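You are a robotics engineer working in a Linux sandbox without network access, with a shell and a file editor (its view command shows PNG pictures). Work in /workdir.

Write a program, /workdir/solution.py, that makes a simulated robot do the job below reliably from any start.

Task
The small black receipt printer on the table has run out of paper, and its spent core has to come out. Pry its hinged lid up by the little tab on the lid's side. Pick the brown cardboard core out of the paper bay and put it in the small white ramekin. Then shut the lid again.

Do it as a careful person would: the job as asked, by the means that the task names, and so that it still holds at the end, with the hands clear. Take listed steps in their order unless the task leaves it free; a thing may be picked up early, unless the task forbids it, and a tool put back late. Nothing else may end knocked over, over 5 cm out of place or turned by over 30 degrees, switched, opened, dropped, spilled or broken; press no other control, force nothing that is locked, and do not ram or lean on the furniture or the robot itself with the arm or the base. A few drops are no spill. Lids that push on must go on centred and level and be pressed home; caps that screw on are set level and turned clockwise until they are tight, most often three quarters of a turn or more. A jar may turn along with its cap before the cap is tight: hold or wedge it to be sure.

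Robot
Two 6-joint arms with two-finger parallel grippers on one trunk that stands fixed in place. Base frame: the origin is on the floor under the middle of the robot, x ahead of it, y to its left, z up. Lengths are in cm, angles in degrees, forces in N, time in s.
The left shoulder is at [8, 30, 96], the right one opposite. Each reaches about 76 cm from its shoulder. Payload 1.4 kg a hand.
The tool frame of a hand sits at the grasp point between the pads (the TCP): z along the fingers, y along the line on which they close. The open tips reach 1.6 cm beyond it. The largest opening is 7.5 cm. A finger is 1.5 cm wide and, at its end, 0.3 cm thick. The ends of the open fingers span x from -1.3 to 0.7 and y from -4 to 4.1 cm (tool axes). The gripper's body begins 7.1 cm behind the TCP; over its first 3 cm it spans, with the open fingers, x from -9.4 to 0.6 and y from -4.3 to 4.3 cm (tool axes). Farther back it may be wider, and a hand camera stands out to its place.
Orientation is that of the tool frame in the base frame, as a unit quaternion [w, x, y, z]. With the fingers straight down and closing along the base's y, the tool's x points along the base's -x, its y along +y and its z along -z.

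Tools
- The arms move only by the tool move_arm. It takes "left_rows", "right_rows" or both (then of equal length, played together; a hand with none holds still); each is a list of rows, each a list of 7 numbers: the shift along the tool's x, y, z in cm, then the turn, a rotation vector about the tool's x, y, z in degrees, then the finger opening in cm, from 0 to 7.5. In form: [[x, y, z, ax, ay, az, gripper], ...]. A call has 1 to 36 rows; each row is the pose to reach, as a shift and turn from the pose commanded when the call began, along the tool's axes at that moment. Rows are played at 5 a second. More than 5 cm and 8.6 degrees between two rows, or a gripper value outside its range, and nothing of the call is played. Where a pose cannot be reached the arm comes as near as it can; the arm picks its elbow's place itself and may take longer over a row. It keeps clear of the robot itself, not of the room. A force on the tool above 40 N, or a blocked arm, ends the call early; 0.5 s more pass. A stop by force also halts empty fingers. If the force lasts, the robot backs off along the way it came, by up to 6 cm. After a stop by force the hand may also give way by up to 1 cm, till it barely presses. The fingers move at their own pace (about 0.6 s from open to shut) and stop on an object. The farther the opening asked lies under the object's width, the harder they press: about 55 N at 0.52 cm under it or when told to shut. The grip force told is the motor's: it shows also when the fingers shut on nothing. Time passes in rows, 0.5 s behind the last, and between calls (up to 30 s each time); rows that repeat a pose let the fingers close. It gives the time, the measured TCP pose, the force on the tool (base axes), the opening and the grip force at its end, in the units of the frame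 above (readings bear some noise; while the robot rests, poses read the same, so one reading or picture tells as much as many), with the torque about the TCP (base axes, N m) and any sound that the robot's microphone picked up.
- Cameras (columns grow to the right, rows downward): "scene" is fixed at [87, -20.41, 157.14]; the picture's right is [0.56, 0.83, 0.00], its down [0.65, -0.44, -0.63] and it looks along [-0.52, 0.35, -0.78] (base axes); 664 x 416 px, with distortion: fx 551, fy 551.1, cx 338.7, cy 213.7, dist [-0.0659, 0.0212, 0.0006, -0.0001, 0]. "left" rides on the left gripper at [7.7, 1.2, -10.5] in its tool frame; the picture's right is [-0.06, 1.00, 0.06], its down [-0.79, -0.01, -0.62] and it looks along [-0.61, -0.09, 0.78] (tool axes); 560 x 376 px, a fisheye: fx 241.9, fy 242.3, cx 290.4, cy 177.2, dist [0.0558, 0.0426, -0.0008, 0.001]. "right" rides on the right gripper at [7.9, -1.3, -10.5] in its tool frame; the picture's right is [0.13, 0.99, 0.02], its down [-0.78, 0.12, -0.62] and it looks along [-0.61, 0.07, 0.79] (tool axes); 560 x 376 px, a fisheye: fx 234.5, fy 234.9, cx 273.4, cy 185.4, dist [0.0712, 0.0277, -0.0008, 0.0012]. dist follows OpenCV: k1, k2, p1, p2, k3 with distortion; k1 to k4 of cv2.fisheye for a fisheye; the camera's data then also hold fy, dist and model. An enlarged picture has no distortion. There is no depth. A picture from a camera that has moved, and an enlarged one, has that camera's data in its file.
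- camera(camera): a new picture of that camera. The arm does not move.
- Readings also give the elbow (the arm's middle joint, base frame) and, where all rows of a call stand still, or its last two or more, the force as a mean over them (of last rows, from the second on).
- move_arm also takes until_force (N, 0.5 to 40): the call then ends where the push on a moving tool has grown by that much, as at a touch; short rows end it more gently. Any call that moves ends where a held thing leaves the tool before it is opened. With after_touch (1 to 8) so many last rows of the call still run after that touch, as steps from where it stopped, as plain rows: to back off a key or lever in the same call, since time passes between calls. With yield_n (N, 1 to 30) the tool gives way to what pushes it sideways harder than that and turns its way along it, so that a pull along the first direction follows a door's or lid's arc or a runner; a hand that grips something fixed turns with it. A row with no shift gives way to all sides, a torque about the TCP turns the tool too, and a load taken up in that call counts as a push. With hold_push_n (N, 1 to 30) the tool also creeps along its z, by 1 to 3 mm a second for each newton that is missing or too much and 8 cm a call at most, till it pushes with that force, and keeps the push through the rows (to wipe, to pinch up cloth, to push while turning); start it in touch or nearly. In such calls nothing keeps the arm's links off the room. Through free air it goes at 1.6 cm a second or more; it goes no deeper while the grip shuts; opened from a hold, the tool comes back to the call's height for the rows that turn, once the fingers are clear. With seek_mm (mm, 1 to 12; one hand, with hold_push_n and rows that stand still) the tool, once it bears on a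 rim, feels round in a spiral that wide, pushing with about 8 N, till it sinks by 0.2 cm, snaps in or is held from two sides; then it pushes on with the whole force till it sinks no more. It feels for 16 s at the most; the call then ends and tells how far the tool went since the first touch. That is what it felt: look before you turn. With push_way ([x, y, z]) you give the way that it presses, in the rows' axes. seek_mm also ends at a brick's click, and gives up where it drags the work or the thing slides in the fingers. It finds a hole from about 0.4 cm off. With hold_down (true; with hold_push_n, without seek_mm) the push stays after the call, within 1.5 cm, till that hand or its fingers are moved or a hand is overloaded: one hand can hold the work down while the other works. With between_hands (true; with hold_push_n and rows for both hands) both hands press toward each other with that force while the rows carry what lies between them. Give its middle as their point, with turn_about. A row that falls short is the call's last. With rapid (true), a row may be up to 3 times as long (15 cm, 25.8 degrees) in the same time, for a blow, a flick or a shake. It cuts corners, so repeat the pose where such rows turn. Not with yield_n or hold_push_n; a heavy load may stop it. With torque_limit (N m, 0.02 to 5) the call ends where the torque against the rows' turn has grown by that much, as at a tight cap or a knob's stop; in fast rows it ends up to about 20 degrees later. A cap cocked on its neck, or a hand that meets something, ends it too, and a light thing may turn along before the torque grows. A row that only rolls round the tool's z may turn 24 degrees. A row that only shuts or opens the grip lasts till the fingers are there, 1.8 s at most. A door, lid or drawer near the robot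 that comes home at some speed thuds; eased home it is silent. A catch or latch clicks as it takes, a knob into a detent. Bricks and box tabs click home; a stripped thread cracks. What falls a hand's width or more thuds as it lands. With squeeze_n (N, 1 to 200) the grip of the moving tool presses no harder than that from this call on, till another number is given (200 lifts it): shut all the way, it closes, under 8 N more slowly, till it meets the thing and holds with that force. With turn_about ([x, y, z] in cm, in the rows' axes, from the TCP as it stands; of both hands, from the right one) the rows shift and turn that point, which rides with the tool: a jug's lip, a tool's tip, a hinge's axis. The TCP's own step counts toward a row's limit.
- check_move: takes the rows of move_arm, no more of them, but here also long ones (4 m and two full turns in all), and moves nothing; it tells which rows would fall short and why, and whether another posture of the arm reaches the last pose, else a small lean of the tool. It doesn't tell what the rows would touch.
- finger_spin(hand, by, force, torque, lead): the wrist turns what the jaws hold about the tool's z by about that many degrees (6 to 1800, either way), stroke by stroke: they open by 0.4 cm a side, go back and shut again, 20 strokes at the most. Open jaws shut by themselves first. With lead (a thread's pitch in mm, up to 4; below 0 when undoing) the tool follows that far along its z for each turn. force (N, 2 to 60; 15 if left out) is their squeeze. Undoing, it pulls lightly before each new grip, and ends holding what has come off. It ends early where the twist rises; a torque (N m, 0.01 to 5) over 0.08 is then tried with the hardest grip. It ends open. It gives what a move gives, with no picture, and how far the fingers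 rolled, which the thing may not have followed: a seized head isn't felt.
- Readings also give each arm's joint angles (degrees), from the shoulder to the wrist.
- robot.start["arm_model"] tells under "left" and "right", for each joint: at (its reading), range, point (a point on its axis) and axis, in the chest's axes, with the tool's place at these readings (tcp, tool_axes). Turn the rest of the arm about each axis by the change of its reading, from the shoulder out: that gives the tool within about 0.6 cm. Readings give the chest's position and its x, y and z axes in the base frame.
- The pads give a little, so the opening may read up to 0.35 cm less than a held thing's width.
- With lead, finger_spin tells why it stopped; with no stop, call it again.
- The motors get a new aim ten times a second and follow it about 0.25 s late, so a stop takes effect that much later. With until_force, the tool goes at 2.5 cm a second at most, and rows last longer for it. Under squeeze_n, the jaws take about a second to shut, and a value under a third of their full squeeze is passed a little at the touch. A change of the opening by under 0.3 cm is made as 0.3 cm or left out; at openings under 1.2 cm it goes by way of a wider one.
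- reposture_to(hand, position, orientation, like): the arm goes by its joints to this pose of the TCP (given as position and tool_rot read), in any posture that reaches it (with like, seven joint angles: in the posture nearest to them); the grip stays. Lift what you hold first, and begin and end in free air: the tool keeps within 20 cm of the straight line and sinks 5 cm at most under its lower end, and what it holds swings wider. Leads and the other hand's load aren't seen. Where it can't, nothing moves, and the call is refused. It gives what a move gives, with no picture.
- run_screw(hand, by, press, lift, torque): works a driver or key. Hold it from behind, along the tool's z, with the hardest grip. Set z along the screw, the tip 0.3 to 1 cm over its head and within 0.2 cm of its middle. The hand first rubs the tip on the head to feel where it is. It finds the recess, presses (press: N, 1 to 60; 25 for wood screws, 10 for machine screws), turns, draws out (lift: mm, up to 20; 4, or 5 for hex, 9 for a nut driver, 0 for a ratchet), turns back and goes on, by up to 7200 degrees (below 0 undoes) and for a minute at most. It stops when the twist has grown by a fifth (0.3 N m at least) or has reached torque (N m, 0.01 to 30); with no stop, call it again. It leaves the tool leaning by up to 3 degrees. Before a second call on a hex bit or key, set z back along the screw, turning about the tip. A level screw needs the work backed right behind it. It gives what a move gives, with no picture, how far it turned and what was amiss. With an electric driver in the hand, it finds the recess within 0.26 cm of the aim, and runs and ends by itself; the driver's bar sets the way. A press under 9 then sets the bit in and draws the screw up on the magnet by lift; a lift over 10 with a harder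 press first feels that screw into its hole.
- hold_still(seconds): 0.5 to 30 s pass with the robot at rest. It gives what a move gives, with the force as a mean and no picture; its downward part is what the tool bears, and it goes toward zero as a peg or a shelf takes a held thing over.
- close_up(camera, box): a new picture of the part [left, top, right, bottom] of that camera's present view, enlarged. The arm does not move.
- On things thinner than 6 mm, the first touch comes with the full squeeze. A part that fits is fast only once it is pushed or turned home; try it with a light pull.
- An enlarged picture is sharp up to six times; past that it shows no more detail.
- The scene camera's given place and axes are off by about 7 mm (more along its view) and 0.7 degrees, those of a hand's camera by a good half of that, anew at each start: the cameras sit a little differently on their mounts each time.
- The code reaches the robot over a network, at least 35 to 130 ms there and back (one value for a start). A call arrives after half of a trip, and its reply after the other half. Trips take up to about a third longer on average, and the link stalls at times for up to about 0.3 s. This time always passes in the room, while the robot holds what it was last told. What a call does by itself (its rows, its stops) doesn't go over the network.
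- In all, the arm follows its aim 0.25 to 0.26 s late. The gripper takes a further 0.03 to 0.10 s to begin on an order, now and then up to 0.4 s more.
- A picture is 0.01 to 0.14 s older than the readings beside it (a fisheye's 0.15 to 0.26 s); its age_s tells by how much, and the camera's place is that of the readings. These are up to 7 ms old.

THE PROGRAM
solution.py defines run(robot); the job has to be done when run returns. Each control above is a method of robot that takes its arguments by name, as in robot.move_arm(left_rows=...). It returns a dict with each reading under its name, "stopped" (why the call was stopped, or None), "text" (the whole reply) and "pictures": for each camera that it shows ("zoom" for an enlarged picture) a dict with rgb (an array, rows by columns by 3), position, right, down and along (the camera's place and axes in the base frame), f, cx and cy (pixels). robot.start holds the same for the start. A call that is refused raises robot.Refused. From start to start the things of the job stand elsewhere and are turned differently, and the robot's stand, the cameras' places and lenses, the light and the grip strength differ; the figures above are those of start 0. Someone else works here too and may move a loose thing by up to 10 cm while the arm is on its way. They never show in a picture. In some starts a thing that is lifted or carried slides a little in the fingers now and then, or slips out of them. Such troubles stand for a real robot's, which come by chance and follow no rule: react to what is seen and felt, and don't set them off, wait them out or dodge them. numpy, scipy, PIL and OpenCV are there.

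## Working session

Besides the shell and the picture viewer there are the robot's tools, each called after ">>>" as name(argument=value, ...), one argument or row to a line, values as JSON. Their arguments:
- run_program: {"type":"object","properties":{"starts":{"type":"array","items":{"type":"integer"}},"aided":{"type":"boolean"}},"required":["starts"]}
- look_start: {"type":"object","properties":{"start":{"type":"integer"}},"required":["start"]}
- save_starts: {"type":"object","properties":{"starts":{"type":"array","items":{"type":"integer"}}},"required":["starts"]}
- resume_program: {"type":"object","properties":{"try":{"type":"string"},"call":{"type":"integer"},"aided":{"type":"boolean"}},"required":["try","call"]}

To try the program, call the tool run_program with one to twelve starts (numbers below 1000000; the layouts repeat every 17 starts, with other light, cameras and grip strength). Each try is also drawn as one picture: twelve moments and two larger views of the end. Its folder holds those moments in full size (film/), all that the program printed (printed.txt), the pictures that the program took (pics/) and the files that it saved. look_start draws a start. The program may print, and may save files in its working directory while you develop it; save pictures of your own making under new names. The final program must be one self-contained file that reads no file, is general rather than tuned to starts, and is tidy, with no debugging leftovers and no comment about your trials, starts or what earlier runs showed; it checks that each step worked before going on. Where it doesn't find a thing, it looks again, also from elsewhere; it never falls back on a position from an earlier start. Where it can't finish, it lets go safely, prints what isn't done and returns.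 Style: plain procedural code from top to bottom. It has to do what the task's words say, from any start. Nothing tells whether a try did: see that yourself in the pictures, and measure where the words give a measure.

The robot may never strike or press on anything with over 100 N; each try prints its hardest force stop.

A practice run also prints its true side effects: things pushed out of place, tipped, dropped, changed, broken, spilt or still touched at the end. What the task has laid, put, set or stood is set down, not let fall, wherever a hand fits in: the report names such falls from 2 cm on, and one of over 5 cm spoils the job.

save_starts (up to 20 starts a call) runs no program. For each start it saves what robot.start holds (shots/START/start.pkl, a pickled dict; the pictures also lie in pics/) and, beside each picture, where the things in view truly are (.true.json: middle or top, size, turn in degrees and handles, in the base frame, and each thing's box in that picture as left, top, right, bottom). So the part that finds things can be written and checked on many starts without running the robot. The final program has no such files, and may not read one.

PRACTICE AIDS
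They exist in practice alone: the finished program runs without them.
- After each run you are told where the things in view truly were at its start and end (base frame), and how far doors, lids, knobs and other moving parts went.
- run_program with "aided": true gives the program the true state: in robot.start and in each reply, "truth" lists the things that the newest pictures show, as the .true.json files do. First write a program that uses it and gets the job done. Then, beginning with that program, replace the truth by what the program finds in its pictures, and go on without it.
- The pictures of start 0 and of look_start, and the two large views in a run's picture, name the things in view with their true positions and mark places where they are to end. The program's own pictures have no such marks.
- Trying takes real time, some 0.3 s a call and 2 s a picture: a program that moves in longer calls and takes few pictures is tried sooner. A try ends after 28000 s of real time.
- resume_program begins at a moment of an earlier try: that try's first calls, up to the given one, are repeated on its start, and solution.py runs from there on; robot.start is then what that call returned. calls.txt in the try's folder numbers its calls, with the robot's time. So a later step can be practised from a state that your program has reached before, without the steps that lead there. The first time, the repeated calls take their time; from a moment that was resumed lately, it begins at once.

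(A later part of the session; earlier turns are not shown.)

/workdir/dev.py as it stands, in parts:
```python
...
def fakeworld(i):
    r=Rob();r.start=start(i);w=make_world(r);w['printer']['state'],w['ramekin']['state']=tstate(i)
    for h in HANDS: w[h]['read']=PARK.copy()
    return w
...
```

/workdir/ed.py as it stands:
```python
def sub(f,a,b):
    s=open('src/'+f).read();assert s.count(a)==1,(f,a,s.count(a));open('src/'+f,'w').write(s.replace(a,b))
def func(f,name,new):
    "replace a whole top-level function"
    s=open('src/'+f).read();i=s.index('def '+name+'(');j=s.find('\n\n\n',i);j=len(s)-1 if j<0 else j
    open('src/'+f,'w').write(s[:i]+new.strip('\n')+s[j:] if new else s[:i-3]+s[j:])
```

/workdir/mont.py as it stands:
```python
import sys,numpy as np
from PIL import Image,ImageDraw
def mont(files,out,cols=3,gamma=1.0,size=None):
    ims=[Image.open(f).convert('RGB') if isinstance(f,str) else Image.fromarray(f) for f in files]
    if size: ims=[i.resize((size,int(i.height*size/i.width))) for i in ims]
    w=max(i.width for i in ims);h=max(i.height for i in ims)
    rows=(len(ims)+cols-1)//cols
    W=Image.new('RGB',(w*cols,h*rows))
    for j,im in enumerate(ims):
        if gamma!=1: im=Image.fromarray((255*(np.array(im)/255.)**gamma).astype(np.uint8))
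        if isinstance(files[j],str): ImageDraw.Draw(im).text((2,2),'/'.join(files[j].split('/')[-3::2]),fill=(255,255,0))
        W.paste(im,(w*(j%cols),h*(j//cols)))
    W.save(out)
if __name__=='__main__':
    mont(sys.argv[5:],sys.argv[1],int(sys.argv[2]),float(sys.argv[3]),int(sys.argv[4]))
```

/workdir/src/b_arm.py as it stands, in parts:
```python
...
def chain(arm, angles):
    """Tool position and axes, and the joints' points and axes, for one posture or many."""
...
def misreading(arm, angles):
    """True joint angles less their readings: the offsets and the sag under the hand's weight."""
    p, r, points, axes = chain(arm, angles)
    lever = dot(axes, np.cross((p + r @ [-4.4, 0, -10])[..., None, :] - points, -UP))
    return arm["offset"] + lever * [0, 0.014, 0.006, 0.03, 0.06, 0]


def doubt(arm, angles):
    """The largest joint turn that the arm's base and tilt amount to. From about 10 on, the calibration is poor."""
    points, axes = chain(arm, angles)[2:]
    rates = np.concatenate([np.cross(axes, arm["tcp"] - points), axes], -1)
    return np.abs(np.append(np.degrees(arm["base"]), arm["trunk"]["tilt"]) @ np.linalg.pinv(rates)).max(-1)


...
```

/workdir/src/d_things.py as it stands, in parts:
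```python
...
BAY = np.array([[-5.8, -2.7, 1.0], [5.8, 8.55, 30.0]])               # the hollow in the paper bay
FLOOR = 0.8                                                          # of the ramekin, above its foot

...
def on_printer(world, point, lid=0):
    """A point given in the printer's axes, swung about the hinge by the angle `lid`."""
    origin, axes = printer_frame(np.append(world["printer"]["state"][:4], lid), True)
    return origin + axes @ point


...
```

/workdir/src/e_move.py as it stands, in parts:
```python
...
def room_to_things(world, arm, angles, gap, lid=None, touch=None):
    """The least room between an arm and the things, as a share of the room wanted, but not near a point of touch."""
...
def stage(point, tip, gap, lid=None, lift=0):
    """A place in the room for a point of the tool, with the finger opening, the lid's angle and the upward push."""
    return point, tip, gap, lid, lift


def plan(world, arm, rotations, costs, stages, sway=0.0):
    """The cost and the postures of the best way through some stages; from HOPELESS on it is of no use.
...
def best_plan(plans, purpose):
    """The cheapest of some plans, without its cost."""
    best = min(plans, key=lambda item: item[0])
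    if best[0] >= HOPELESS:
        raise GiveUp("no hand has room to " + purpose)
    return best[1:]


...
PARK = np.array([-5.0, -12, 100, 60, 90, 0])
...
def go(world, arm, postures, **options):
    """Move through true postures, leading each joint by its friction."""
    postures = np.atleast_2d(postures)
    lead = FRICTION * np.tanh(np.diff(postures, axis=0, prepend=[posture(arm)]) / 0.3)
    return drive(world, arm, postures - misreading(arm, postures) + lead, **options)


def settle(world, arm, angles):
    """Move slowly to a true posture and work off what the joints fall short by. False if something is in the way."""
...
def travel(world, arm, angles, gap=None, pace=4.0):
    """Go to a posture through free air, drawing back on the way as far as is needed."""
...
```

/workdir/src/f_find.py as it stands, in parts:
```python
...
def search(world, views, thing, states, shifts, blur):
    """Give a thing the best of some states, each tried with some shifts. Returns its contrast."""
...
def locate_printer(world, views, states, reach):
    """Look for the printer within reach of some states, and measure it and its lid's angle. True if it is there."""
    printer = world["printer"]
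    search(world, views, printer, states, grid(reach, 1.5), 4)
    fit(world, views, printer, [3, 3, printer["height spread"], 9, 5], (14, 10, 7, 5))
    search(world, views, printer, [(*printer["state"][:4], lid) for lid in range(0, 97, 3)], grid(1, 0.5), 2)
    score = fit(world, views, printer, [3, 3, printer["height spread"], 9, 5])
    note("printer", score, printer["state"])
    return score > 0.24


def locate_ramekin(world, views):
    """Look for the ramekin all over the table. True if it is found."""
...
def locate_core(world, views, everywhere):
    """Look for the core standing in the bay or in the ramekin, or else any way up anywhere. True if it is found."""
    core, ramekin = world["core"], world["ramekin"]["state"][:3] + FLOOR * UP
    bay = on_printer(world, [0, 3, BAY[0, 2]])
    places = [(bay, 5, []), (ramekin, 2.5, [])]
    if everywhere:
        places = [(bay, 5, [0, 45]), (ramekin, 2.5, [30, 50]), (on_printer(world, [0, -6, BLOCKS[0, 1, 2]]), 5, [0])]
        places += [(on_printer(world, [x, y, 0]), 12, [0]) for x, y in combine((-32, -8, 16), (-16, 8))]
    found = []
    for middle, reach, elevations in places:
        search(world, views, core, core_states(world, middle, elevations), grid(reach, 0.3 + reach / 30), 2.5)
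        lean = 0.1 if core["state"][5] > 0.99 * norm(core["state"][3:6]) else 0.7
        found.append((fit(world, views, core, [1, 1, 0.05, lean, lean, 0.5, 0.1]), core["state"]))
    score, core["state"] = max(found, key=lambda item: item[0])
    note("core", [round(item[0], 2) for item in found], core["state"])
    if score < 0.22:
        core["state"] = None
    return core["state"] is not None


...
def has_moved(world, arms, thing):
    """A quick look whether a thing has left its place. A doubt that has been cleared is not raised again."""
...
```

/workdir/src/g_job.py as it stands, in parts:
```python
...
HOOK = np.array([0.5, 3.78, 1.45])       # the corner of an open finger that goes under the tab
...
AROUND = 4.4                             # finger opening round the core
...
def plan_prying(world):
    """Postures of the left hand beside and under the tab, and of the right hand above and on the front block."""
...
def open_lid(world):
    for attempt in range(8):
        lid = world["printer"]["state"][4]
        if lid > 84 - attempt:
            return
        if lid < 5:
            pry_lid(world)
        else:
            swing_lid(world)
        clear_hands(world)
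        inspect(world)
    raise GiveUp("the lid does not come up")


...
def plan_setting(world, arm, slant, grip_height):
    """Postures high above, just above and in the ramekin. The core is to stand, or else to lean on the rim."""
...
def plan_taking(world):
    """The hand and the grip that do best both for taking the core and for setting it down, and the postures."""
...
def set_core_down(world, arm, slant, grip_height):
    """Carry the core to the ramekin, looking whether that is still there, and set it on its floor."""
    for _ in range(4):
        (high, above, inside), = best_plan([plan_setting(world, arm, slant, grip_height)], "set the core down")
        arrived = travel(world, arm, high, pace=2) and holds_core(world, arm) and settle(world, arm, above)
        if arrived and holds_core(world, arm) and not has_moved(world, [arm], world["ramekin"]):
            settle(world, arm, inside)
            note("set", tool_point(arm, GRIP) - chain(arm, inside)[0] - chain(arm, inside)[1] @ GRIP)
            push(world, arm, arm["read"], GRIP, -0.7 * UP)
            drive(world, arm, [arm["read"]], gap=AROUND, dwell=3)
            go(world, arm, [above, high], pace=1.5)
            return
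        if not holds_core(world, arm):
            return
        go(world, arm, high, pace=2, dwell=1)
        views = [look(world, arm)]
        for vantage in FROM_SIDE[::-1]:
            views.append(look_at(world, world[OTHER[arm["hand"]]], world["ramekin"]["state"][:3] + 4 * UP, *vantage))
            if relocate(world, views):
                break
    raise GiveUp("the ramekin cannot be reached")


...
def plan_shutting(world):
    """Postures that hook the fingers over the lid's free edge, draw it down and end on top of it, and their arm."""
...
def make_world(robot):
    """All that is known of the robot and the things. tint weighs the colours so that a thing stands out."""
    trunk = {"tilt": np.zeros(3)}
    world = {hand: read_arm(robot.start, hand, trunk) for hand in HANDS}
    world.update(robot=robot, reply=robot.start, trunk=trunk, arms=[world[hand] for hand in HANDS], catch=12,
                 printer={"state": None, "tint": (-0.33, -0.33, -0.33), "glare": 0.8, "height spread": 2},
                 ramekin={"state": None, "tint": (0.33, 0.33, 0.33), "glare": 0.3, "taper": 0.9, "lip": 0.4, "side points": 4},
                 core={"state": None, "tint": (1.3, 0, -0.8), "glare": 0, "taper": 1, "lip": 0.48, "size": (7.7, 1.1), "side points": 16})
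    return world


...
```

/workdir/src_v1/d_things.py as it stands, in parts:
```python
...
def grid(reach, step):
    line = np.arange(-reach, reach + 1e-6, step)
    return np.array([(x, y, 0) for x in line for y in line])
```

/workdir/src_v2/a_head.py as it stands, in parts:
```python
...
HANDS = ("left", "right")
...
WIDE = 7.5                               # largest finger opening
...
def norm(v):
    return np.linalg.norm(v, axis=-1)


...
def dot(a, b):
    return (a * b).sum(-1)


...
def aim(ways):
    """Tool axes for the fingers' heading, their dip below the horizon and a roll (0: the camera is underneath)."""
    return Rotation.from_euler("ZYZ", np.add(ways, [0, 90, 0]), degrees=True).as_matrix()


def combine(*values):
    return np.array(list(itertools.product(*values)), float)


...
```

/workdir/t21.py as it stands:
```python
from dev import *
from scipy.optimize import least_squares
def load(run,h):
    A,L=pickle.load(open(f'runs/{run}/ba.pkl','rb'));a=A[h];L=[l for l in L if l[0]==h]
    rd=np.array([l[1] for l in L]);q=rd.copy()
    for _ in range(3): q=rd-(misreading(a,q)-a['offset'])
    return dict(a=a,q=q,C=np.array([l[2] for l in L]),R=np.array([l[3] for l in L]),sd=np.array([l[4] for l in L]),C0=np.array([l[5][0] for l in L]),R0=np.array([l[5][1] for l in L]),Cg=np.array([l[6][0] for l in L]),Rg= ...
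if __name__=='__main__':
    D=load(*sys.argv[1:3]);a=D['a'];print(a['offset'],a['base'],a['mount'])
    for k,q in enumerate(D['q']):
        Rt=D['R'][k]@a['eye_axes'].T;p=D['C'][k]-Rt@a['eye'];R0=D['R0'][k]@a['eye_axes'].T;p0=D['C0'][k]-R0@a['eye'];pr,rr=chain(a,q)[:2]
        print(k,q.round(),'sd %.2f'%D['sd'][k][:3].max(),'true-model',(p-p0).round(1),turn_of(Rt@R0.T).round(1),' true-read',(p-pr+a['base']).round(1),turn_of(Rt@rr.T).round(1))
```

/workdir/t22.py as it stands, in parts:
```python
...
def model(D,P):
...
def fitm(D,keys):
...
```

View /workdir/v/m.png

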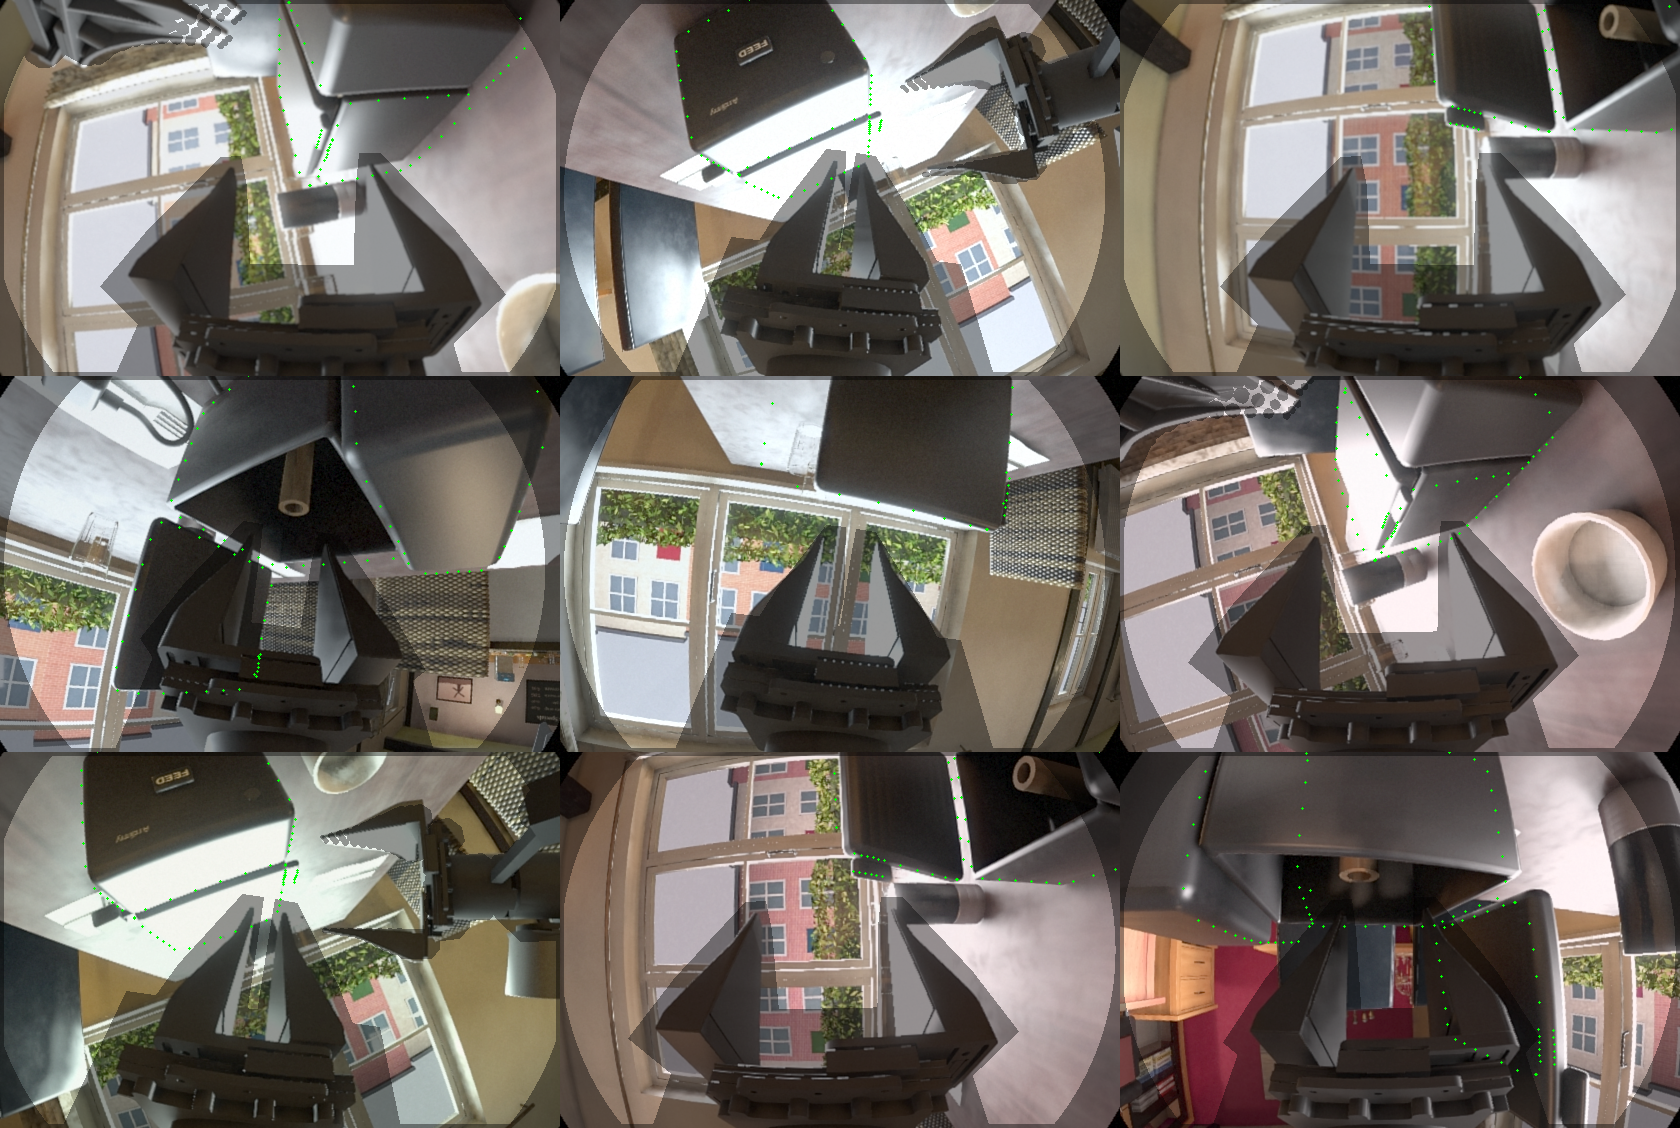

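```bash
cd /workdir && export OMP_NUM_THREADS=1 OPENBLAS_NUM_THREADS=1 && cat > t23.py <<'EOF'
from t22 import *
rows=[]
for run in ('014_start11','014_start2','014_start9'):
  for h in HANDS:
    D=load(run,h);P,e=fitm(D,('tilt','sag','lash'));good=norm(e[:,:3])<.28
    P,e=fitm({k:(v[good] if isinstance(v,np.ndarray) else v) for k,v in D.items()},('tilt','sag'))
    a=dict(D['a']);a['base']=np.zeros(3)
    C1,R1=model(D,P);t=D['t'];C0,R0=model(D,dict(P,base=np.zeros(3),tilt=np.zeros(3)))
    tc=lambda C,R:C-R@a['eye_axes'].T@a['eye']
    tw=tc(C1,R1)-tc(C0,R0);e=tc(D['C'],D['R'])-tc(C1,R1)
    p,r,pts,ax=chain(a,t);S,E,W=pts[:,1],pts[:,2],pts[:,3];dl=P['base']+np.cross(np.radians(P['tilt']),W-a['points'][0])
    db=np.degrees(dot(dl,W-S)/norm(np.cross(E-S,W-E)))
    for k,q in enumerate(D['q']):
        rows.append((abs(db[k]),'%s %s %d %s sd %.2f s %.2f err %s -> %s'%(run[9:],h[0],k,q.round(),D['sd'][k][:3].max(),1+e[k]@tw[k]/(tw[k]@tw[k]),e[k].round(1),np.array([norm(e[k]+(1-min(1,c/abs(db[k])))*tw[k]) for c in (99,12,10,9,8)]))))
for m,s in sorted(rows)[::-1][:20]:print('%.1f'%m,s)
EOF
sed -i "s/a=A\[h\];/a=A[h];a['trunk']={'tilt':np.zeros(3)};/; s/q=rd-(misreading(a,q)-a\['offset'\])/q=rd-(misreading(a,q)-a['offset'])*[1,6\/14,1,1,.5,1]/" t21.py; python3 t23.py
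```

```text
30.4 11 l 22 [ -8.  59.  30.  62.  25. -95.] sd 0.10 s 0.58 err [ 0.7  0.4 -1.1] -> [1.39 1.03 1.11 1.16 1.21]
26.8 11 l 23 [-1. 77. 35. 67. 41. 94.] sd 0.14 s 0.76 err [0.7 0.7 0.1] -> [1.02 1.1  1.21 1.27 1.33]
24.0 9 l 31 [-5. 75. 32. 74. 31.  8.] sd 0.07 s 0.40 err [-1.1 -0.3 -0.3] -> [1.21 0.33 0.27 0.28 0.3 ]
17.4 11 r 32 [-19.  80.  28.  57.  20. -20.] sd 0.13 s 0.76 err [-0.4  0.  -0. ] -> [0.37 0.17 0.29 0.36 0.44]
17.2 9 l 30 [   8.   71.   39.   16.   25. -101.] sd 0.13 s 0.94 err [-0.  -0.4 -0.3] -> [0.52 0.7  0.88 0.97 1.08]
16.1 9 l 23 [ 51.  61.  26.  44. 115. -53.] sd 0.05 s 0.74 err [-0.5  0.2 -0.3] -> [0.63 0.39 0.46 0.53 0.61]
14.6 11 l 25 [ 50.  65.  37.  77. 157. 104.] sd 0.03 s 1.00 err [ 0.  0. -0.] -> [0.01 0.37 0.66 0.8  0.95]
14.5 11 l 24 [ -2.  76.  55.  -9.  33. 110.] sd 0.05 s 0.65 err [ 0.8  0.1 -0.3] -> [0.83 0.46 0.25 0.24 0.33]
14.1 9 l 24 [36. 53. 32. 52. 81. 76.] sd 0.04 s 0.59 err [-0.8 -0.  -0.3] -> [0.8  0.54 0.34 0.27 0.26]
13.1 2 l 16 [15. 76. 34. 38. 41. 12.] sd 0.03 s 0.43 err [-1.3 -0.9 -0.3] -> [1.61 1.53 1.4  1.35 1.31]
12.9 11 l 26 [ 45.  42.  36.  74.  99. -52.] sd 0.05 s 0.64 err [ 0.8  0.1 -0.3] -> [0.84 0.68 0.34 0.2  0.15]
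11.9 11 l 32 [ 52.  78.  43. -18. 152. -83.] sd 0.06 s 0.82 err [ 0.4  0.5 -0. ] -> [0.68 0.68 0.57 0.58 0.65]
11.6 11 l 6 [ 16.  39.  52.  66.  62. -29.] sd 0.04 s 0.67 err [ 0.7  0.4 -0.3] -> [0.86 0.86 0.6  0.47 0.41]
11.0 11 r 10 [ 8. 55. 28. 63. 36. 88.] sd 0.05 s 0.62 err [-0.2 -0.6 -0.3] -> [0.64 0.64 0.6  0.57 0.55]
10.1 2 l 17 [ 50.  59.  31.  43. 112. -55.] sd 0.03 s 0.86 err [-0.3 -0.1 -0. ] -> [0.3  0.3  0.29 0.24 0.26]
9.4 11 l 5 [ 3. 39. 70. 51. 42. 24.] sd 0.04 s 0.93 err [ 0.1 -0.  -0.1] -> [0.16 0.16 0.16 0.09 0.18]
9.1 11 l 9 [15. 45. 74. 18. 37. 16.] sd 0.03 s 1.00 err [0. 0. 0.] -> [0.04 0.04 0.04 0.04 0.27]
8.6 11 l 2 [28. 33. 60. 60. 87. 31.] sd 0.04 s 0.97 err [ 0.1  0.1 -0.1] -> [0.12 0.12 0.12 0.12 0.13]
8.2 9 l 6 [ 16.  39.  52.  66.  62. -28.] sd 0.05 s 1.01 err [ 0.   0.2 -0.1] -> [0.19 0.19 0.19 0.19 0.2 ]
8.1 11 l 3 [14. 31. 72. 51. 65. 69.] sd 0.04 s 1.05 err [-0.1 -0.1 -0. ] -> [0.15 0.15 0.15 0.15 0.18]
```

```bash
cd /workdir && export OMP_NUM_THREADS=1 OPENBLAS_NUM_THREADS=1 && cat t12.py; cat > t27.py <<'EOF'
from dev import *
def rworld(i,seed):
    w=fakeworld(i);g=np.random.default_rng(100*seed+i);w['trunk']['tilt']=g.normal([0,-.9,0],[.3,.4,.3])
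    for a in w['arms']:
        a['offset']=g.normal(0,[.2,.3,.2,3,2,2]);a['base']=a['tcp']-chain(a,a['at']+misreading(a,a['at']))[0];a['read']=PARK-misreading(a,PARK)
    w['len']=g.uniform(7.1,8.2);return w
if __name__=='__main__':
  for i in range(17):
    w=rworld(i,int(sys.argv[1]));o='%d j4 %s'%(i,[round(a['offset'][3]) for a in w['arms']])
    try:
        p,h=plan_prying(w);o+=' pry %.0f hold %.0f'%(doubt(w['left'],p[1]),doubt(w['right'],h[1]))
    except GiveUp as e:o+=' '+str(e)
    w['printer']['state'][4]=57
    try: p=plan_swinging(w);o+=' swing %s'%doubt(w['left'],p[[1,4,7]]).round()
    except GiveUp as e:o+=' '+str(e)
    w['printer']['state'][4]=93;w['core'].update(state=np.array([*on_printer(w,[0,3,1.05]),0,0,w['len'],1.1]),size=(w['len'],1.1))
    try:
        a,s,gh,p=plan_taking(w);o+=' take %s %d d%.1f %s room %.1f'%(a['hand'][0],s,w['len']-gh,doubt(a,p).round(),room_to_things(w,a,p[2],AROUND,None,chain(a,p[2])[0]));o+=' set %s'%doubt(a,plan_setting(w,a,s,gh)[1]).round()
    except GiveUp as e:o+=' '+str(e)
    try: p,a=plan_shutting(w);o+=' shut %s %s'%(a['hand'][0],doubt(a,p[[0,1,-1]]).round())
    except GiveUp as e:o+=' '+str(e)
    print(o,flush=True)
EOF
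python3 - <<'EOF'
from ed import *
func('g_job.py','swing_lid','''
def plan_swinging(world):
    """Postures of the left hand beside and under the tab, along the lid's arc and away from it."""
    yaw, lid = world["printer"]["state"][3:]
    ways = combine(range(20, 111, 5), range(-20, 21, 10), (-90, -75))
    path = [(-9.5, 9.8, lid), (-6.4, 9.8, lid), *[(-6.4, 10.9, a) for a in np.linspace(lid, 91, 6)], (-10, 8, 91)]
    stages = [stage(on_printer(world, [x, -0.5, z], angle), HOOK, WIDE, angle) for x, z, angle in path]
    costs = (((ways - [50, 0, -90]) / [40, 25, 40]) ** 2).sum(1)
    return best_plan([plan(world, world["left"], aim(ways + [yaw, 0, 0]), costs, stages, 25)], "swing the lid up")[0]


def swing_lid(world):
    """Bring the freed lid upright by its tab."""
    arm, postures = world["left"], plan_swinging(world)
    if travel(world, arm, postures[0], WIDE) and not has_moved(world, world["printer"]):
        go(world, arm, postures[2:] if settle(world, arm, postures[1]) else postures[0], pace=1)
''')
EOF
(python3 t27.py 1 > o1.txt 2>&1 & python3 t27.py 2 >o2.txt 2>&1; wait); cat o1.txt o2.txt
```

```text
import dev
from dev import *
_bp=best_plan
C=[]
def bp(plans,purpose):
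    C.append(round(float(min(p[0] for p in plans)),1));return min(plans,key=lambda p:p[0])[1:]
dev.best_plan=bp
for i in map(int,sys.argv[1:]) if sys.argv[1:] else range(17):
    w=fakeworld(i);L,R=w['arms'];pr=w['printer'];yaw=pr['state'][3];T=[time.time()];C.clear()
    p,h=plan_prying(w);T.append(time.time())
    pr['state'][4]=85;w['core']['state']=np.r_[on_printer(w,[0,3,1.05]),0,0,7.7,1.1]
    tk=plan_taking(w);T.append(time.time())
    if tk: a,sl,gh,q=tk;st=plan_setting(w,a,sl,gh);tk=(a['hand'],sl,round(gh,1),hd(a,q[2],yaw+90),hd(a,st[1][2]))
    pr['state'][4]=95;w['core']['state']=np.r_[w['ramekin']['state'][:3]+[0,0,.8],0,0,7.7,1.1]
    q,a=plan_shutting(w);T.append(time.time())
    print(i,pr['state'][[0,1,3]],C,hd(L,p[1],yaw),hd(R,h[1]),tk,a['hand'],hd(a,q[1],yaw+90),hd(a,q[-1],yaw+90),np.diff(T).round(1))
0 j4 [2, 0] pry 3 hold 2 swing [3. 3. 3.] take l 40 d2.8 [6. 8. 8.] room 1.0 set [2. 2. 2.] shut l [7. 6. 3.]
1 j4 [5, -5] pry 7 hold 6 swing [6. 7. 8.] take l 45 d1.8 [10. 14. 14.] room 0.4 set [7. 8. 9.] shut r [11.  9.  6.]
2 j4 [0, -1] pry 3 hold 2 swing [3. 3. 4.] take r 35 d2.8 [1. 2. 2.] room 1.0 set [3. 4. 5.] shut r [2. 2. 2.]
3 j4 [-2, -2] pry 6 hold 3 swing [6. 7. 7.] take r 40 d1.8 [5. 4. 4.] room 1.4 set [5. 6. 6.] shut r [8. 6. 3.]
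4 j4 [7, 0] pry 9 hold 1 swing [8. 8. 9.] take r 35 d1.8 [1. 1. 1.] room 1.3 set [1. 1. 1.] shut r [1. 1. 1.]
5 j4 [0, 3] pry 1 hold 3 swing [1. 1. 1.] take l 40 d1.8 [4. 5. 4.] room 0.5 set [2. 2. 2.] shut r [9. 7. 3.]
6 j4 [3, 2] pry 4 hold 2 swing [4. 5. 6.] take r 28 d2.8 [3. 4. 4.] room 1.1 set [3. 5. 5.] shut r [3. 3. 2.]
7 j4 [-2, -1] pry 2 hold 3 swing [3. 4. 4.] take l 45 d1.8 [4. 3. 2.] room 0.8 set [4. 4. 3.] shut r [4. 3. 3.]
8 j4 [-6, -2] pry 8 hold 3 swing [7. 7. 9.] take r 40 d1.8 [5. 5. 5.] room 1.1 set [6. 8. 7.] shut r [5. 4. 3.]
9 j4 [-1, 0] pry 1 hold 1 swing [1. 1. 1.] take r 35 d1.8 [0. 0. 0.] room 1.1 set [1. 1. 1.] shut r [0. 0. 1.]
10 j4 [2, 3] pry 3 hold 2 swing [3. 3. 3.] take l 40 d1.8 [5. 8. 7.] room 0.6 set [3. 5. 5.] shut r [8. 6. 2.]
11 j4 [1, -3] pry 3 hold 6 swing [3. 3. 3.] take l 45 d2.8 [5. 7. 6.] room 1.1 set [2. 3. 3.] shut l [5. 5. 3.]
12 j4 [-3, -1] pry 3 hold 2 swing [3. 4. 5.] take r 40 d1.8 [2. 3. 3.] room 1.0 set [4. 5. 5.] shut r [5. 4. 2.]
13 j4 [7, 2] pry 11 hold 1 swing [10. 10. 11.] take r 28 d2.8 [2. 4. 4.] room 1.0 set [1. 3. 3.] shut r [3. 3. 1.]
14 j4 [-1, 3] pry 2 hold 3 swing [2. 2. 2.] take r 35 d2.8 [6. 7. 7.] room 1.1 set [6. 7. 7.] shut r [6. 6. 3.]
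15 j4 [0, -8] pry 1 hold 9 swing [1. 1. 1.] take r 45 d1.8 [11. 12. 12.] room 0.6 set [14. 17. 17.] shut r [18. 14.  9.]
16 j4 [1, 3] pry 2 hold 2 swing [2. 2. 3.] take r 28 d2.8 [3. 4. 4.] room 1.0 set [2. 2. 2.] shut r [6. 5. 2.]
0 j4 [-1, 2] pry 2 hold 1 swing [2. 2. 2.] take l 45 d1.8 [4. 5. 5.] room 1.1 set [2. 3. 3.] shut l [4. 3. 3.]
1 j4 [-1, -2] pry 1 hold 2 swing [1. 1. 2.] take r 35 d1.8 [2. 2. 2.] room 1.2 set [3. 4. 3.] shut r [3. 3. 2.]
2 j4 [3, 1] pry 4 hold 1 swing [4. 5. 6.] take r 35 d1.8 [1. 1. 1.] room 1.4 set [2. 2. 1.] shut r [1. 1. 1.]
3 j4 [3, -6] pry 8 hold 8 swing [7. 7. 8.] take r 45 d1.8 [10. 10. 10.] room 1.3 set [12. 15. 15.] shut r [12. 10.  7.]
4 j4 [-2, -1] pry 3 hold 2 swing [3. 3. 5.] take r 35 d1.8 [4. 4. 4.] room 1.1 set [2. 2. 2.] shut r [5. 4. 2.]
5 j4 [2, -5] pry 3 hold 5 swing [3. 4. 4.] take l 40 d1.8 [ 8. 10.  9.] room 1.0 set [5. 6. 5.] shut l [11.  9.  4.]
6 j4 [-3, -1] pry 7 hold 2 swing [6. 7. 9.] take r 35 d1.8 [4. 4. 3.] room 1.5 set [4. 5. 4.] shut r [6. 4. 2.]
7 j4 [-2, 3] pry 4 hold 2 swing [5. 5. 6.] take r 45 d1.8 [3. 3. 4.] room 1.2 set [3. 8. 8.] shut r [5. 4. 2.]
8 j4 [2, -2] pry 2 hold 2 swing [2. 2. 2.] take l 40 d1.8 [3. 3. 2.] room 0.8 set [3. 3. 2.] shut r [3. 2. 3.]
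9 j4 [0, 4] pry 3 hold 4 swing [3. 3. 4.] take r 45 d1.8 [5. 6. 7.] room 0.5 set [ 8. 12. 13.] shut r [8. 7. 4.]
10 j4 [0, -3] pry 1 hold 4 swing [1. 2. 2.] take l 45 d1.8 [4. 5. 5.] room 0.6 set [2. 3. 3.] shut r [9. 8. 4.]
11 j4 [3, -1] pry 3 hold 1 swing [3. 3. 3.] take l 45 d1.8 [6. 7. 7.] room 1.3 set [2. 3. 3.] shut l [9. 6. 4.]
12 j4 [5, 9] pry 7 hold 6 swing [6. 7. 8.] take r 40 d1.8 [6. 8. 8.] room 1.0 set [5. 8. 8.] shut r [12.  9.  6.]
13 j4 [3, 2] pry 4 hold 2 swing [4. 5. 5.] take r 35 d2.8 [2. 3. 4.] room 1.2 set [1. 2. 3.] shut r [3. 3. 2.]
14 j4 [1, 2] pry 2 hold 2 swing [2. 2. 2.] take r 35 d2.8 [4. 4. 4.] room 0.8 set [3. 4. 3.] shut r [4. 3. 2.]
15 j4 [0, 2] pry 2 hold 1 swing [2. 2. 3.] take r 40 d1.8 [2. 2. 3.] room 0.5 set [3. 4. 4.] shut r [4. 3. 1.]
16 j4 [2, -1] pry 3 hold 2 swing [3. 3. 4.] take r 28 d2.8 [2. 3. 4.] room 1.2 set [5. 7. 7.] shut r [2. 2. 2.]
```

```bash
cd /workdir && export OMP_NUM_THREADS=1 OPENBLAS_NUM_THREADS=1 && python3 - <<'EOF'
from ed import *
sub('f_find.py','''    search(world, views, printer, [(*printer["state"][:4], lid) for lid in range(0, 97, 3)], grid(1, 0.5), 2)
''','''    lids = np.arange(states[:, 4].min(), states[:, 4].max() + 3, 3)
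    search(world, views, printer, [(*printer["state"][:4], lid) for lid in lids], grid(1, 0.5), 2)
''')
func('f_find.py','relocate','''
def relocate(world, views, other_lids=()):
    """Measure the printer and the ramekin anew, wherever they may have been moved. Tells for each if it is seen."""
    x, y, z, yaw, lid = world["printer"]["state"]
    states = combine([x], [y], [z], yaw + np.arange(-30, 31, 10), [lid, *other_lids])
    return locate_printer(world, views, states, 10.5), locate_ramekin(world, views)
''')
sub('f_find.py','printer_seen, ramekin_seen = relocate(world, views)','printer_seen, ramekin_seen = relocate(world, views, np.linspace(0, LID_STOP, 6))')
sub('f_find.py','if score < 0.22:\n        core','if score < 0.24:\n        core')
sub('d_things.py','FLOOR = 0.8 ','LID_STOP = 95                                                        # the lid\'s widest angle\nFLOOR = 0.8 ')
sub('g_job.py','''    lid = world["printer"]["state"][4]
    ways = combine(range(-30, 31, 15)''','''    lid = min(world["printer"]["state"][4] + 4, LID_STOP)
    ways = combine(range(-30, 31, 15)''')
sub('g_job.py',', "height spread": 2','')
sub('f_find.py','[round(item[0], 2) for item in found]','np.array([item[0] for item in found])')
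EOF
sh mk.sh src/x_dev.py; cat > nt.sh <<'EOF'
# sh nt.sh run [pattern] : short notes
for d in runs/$1*; do echo "== $d"; grep -E "${2:-.}" $d/notes.txt | sed -E 's/ +/ /g; s/\[ /[/g; s/, /,/g; s/ cpu ?[0-9]+//' | cut -c1-${3:-210}; cat $d/printed.txt; done
EOF
```

```text
(no output)
```

>>> run_program(
  starts=[11,0,5,9],
  aided=true,
)

```text
start 11: the program ran to its end; ended at 307 s after 161 calls; force stops 0; side effects: none; picture: runs/015_start11/film.png
truly, at the start (base frame, cm): receipt printer lid middle [64.1, 1.3, 86.5], turned to -0.0 degrees (shut 0.0, open 95.0); ramekin middle [48.2, 8.0, 77.5], turned -53.0 degrees; napkin middle [25.5, 11.9, 75.6], its own corners [[23.3, 23.2, 75.6], [15.1, 16.2, 75.6], [27.7, 1.0, 75.6], [36.0, 8.1, 75.6]], 100% lying open; receipt printer feed button middle [54.9, -7.0, 82.5], slid to -0.0 (shut 0.0, open 0.2); napkin middle [66.7, 43.8, 75.6], its own corners [[64.5, 55.1, 75.6], [56.3, 48.1, 75.6], [68.9, 32.9, 75.6], [77.2, 40.0, 75.6]], 100% lying open; receipt printer middle [61.8, -0.8, 81.4], turned -49.0 degrees; fork middle [67.7, 45.2, 75.8], turned -136.0 degrees; table lantern middle [77.5, 19.9, 82.2], turned -138.0 degrees
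truly, at the end (base frame, cm): receipt printer lid middle [64.2, 1.2, 86.6], turned to -0.0 degrees (shut 0.0, open 95.0); spent roll core middle [48.0, 8.0, 79.6], turned -164.0 degrees; ramekin middle [48.2, 8.0, 77.5], turned -53.0 degrees; napkin middle [25.5, 11.9, 75.6], its own corners [[23.3, 23.2, 75.6], [15.1, 16.2, 75.6], [27.7, 1.0, 75.6], [36.0, 8.1, 75.6]], 100% lying open; receipt printer feed button middle [54.9, -7.0, 82.5], slid to -0.0 (shut 0.0, open 0.2)
truly, parts that move: receipt printer lid turns from 0 (shut) to 95 (open) degrees: -0 at the start, -0 to 91.9 on the way, -0 at the end; receipt printer feed button slides from 0 (shut) to 2 (open) mm: -0 at the start, -0 to -0 on the way, -0 at the end
Done: the core is in the ramekin and the lid is shut.

start 0: the program ran to its end; ended at 260 s after 144 calls; force stops 0; side effects: none; picture: runs/015_start0/film.png
truly, at the start (base frame, cm): receipt printer lid middle [63.5, 0.2, 85.7], turned to -0.0 degrees (shut 0.0, open 95.0); ramekin middle [42.4, 5.0, 76.9], turned 175.0 degrees; napkin middle [25.1, 12.1, 74.7], its own corners [[23.4, 23.4, 74.7], [14.9, 16.6, 74.7], [27.1, 1.1, 74.7], [35.5, 7.9, 74.7]], 100% lying open; receipt printer feed button middle [54.0, -7.7, 81.6], slid to -0.0 (shut 0.0, open 0.2); receipt printer middle [61.1, -1.8, 80.6], turned -50.0 degrees; napkin middle [67.3, 42.7, 74.7], its own corners [[65.5, 54.0, 74.7], [57.1, 47.2, 74.7], [69.3, 31.7, 74.7], [77.7, 38.5, 74.7]], 100% lying open; fork middle [68.4, 44.0, 74.9], turned -138.0 degrees; table lantern middle [77.4, 18.4, 81.3], turned -140.0 degrees
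truly, at the end (base frame, cm): receipt printer lid middle [64.9, -1.1, 85.7], turned to -0.0 degrees (shut 0.0, open 95.0); spent roll core middle [42.5, 5.2, 79.2], turned -86.0 degrees; ramekin middle [42.4, 5.0, 76.9], turned 175.0 degrees; napkin middle [25.1, 12.1, 74.7], its own corners [[23.4, 23.4, 74.7], [14.9, 16.6, 74.7], [27.1, 1.1, 74.7], [35.5, 7.9, 74.7]], 100% lying open; receipt printer feed button middle [54.5, -7.8, 81.6], slid to -0.0 (shut 0.0, open 0.2)
truly, parts that move: receipt printer lid turns from 0 (shut) to 95 (open) degrees: -0 at the start, -0 to 92.5 on the way, -0 at the end; receipt printer feed button slides from 0 (shut) to 2 (open) mm: -0 at the start, -0 to -0 on the way, -0 at the end
Done: the core is in the ramekin and the lid is shut.

start 5: the program ran to its end; ended at 270 s after 139 calls; force stops 0; side effects: none; picture: runs/015_start5/film.png
truly, at the start (base frame, cm): receipt printer lid middle [62.7, -1.0, 85.8], turned to -0.0 degrees (shut 0.0, open 95.0); spent roll core middle [62.5, -1.0, 79.5], turned -176.0 degrees; ramekin middle [62.3, 15.2, 77.0], turned 64.0 degrees; napkin middle [38.2, 30.8, 74.9], its own corners [[43.3, 41.1, 74.9], [32.5, 40.4, 74.9], [33.5, 20.7, 74.9], [44.3, 21.4, 74.9]], 100% lying open; receipt printer feed button middle [50.3, -2.0, 81.8], slid to -0.0 (shut 0.0, open 0.2); receipt printer middle [59.5, -1.3, 80.7], turned -86.0 degrees; receipt printer plug middle [71.7, -15.3, 77.0], turned -178.0 degrees; receipt printer cord middle [68.8, -9.5, 76.6]; fork middle [73.6, -14.2, 75.1], turned 5.0 degrees; napkin middle [74.8, -13.7, 74.9], its own corners [[69.7, -24.0, 74.9], [80.5, -23.4, 74.9], [79.5, -3.6, 74.9], [68.7, -4.3, 74.8]],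 100% lying open
truly, at the end (base frame, cm): receipt printer lid middle [62.7, -1.2, 85.8], turned to -0.0 degrees (shut 0.0, open 95.0); spent roll core middle [62.6, 15.3, 79.0], turned -147.0 degrees; ramekin middle [62.3, 15.2, 77.0], turned 64.0 degrees; napkin middle [38.2, 30.8, 74.9], its own corners [[43.3, 41.1, 74.9], [32.5, 40.4, 74.9], [33.5, 20.7, 74.9], [44.3, 21.4, 74.9]], 100% lying open; receipt printer feed button middle [50.4, -2.0, 81.8], slid to -0.0 (shut 0.0, open 0.2); receipt printer middle [59.6, -1.4, 80.7], turned -86.0 degrees
truly, parts that move: receipt printer lid turns from 0 (shut) to 95 (open) degrees: -0 at the start, -0 to 95 on the way, -0 at the end; receipt printer feed button slides from 0 (shut) to 2 (open) mm: -0 at the start, -0 to -0 on the way, -0 at the end
Done: the core is in the ramekin and the lid is shut.

start 9: the program ran to its end; ended at 276 s after 144 calls; force stops 0; side effects: none; picture: runs/015_start9/film.png
truly, at the start (base frame, cm): receipt printer lid middle [60.9, -11.9, 85.0], turned to -0.0 degrees (shut 0.0, open 95.0); spent roll core middle [60.7, -12.0, 78.9], turned 176.0 degrees; ramekin middle [65.1, 9.5, 76.1], turned -1.0 degrees; napkin middle [41.1, 23.0, 74.1], its own corners [[47.6, 32.4, 74.1], [36.8, 33.3, 74.1], [35.0, 13.6, 74.1], [45.8, 12.8, 74.1]], 100% lying open; receipt printer feed button middle [48.5, -11.2, 81.0], slid to -0.0 (shut 0.0, open 0.2); receipt printer middle [57.7, -11.8, 79.9], turned -94.0 degrees; receipt printer cord middle [65.7, -21.3, 75.8]; receipt printer plug middle [67.8, -27.3, 76.2], turned 174.0 degrees; fork middle [69.8, -26.5, 74.3], turned -3.0 degrees; napkin middle [71.1, -26.2, 74.1], its own corners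 [[64.6, -35.7, 74.1], [75.4, -36.6, 74.1], [77.2, -16.9, 74.1], [66.4, -16.0, 74.0]], 100% lying open
truly, at the end (base frame, cm): receipt printer lid middle [60.9, -12.0, 85.0], turned to -0.0 degrees (shut 0.0, open 95.0); spent roll core middle [65.7, 9.7, 78.3], turned 140.0 degrees; ramekin middle [65.1, 9.5, 76.1], turned -1.0 degrees; napkin middle [41.1, 23.0, 74.1], its own corners [[47.6, 32.4, 74.1], [36.8, 33.3, 74.1], [35.0, 13.6, 74.1], [45.8, 12.8, 74.1]], 100% lying open; receipt printer feed button middle [48.5, -11.2, 81.0], slid to -0.0 (shut 0.0, open 0.2); receipt printer middle [57.7, -11.9, 79.9], turned -94.0 degrees; receipt printer plug middle [67.8, -27.4, 76.2], turned 175.0 degrees; receipt printer cord middle [65.7, -21.3, 75.8]
truly, parts that move: receipt printer lid turns from 0 (shut) to 95 (open) degrees: -0 at the start, -0 to 92.4 on the way, -0 at the end; receipt printer feed button slides from 0 (shut) to 2 (open) mm: -0 at the start, -0 to -0 on the way, -0 at the end
Done: the core is in the ramekin and the lid is shut.
```

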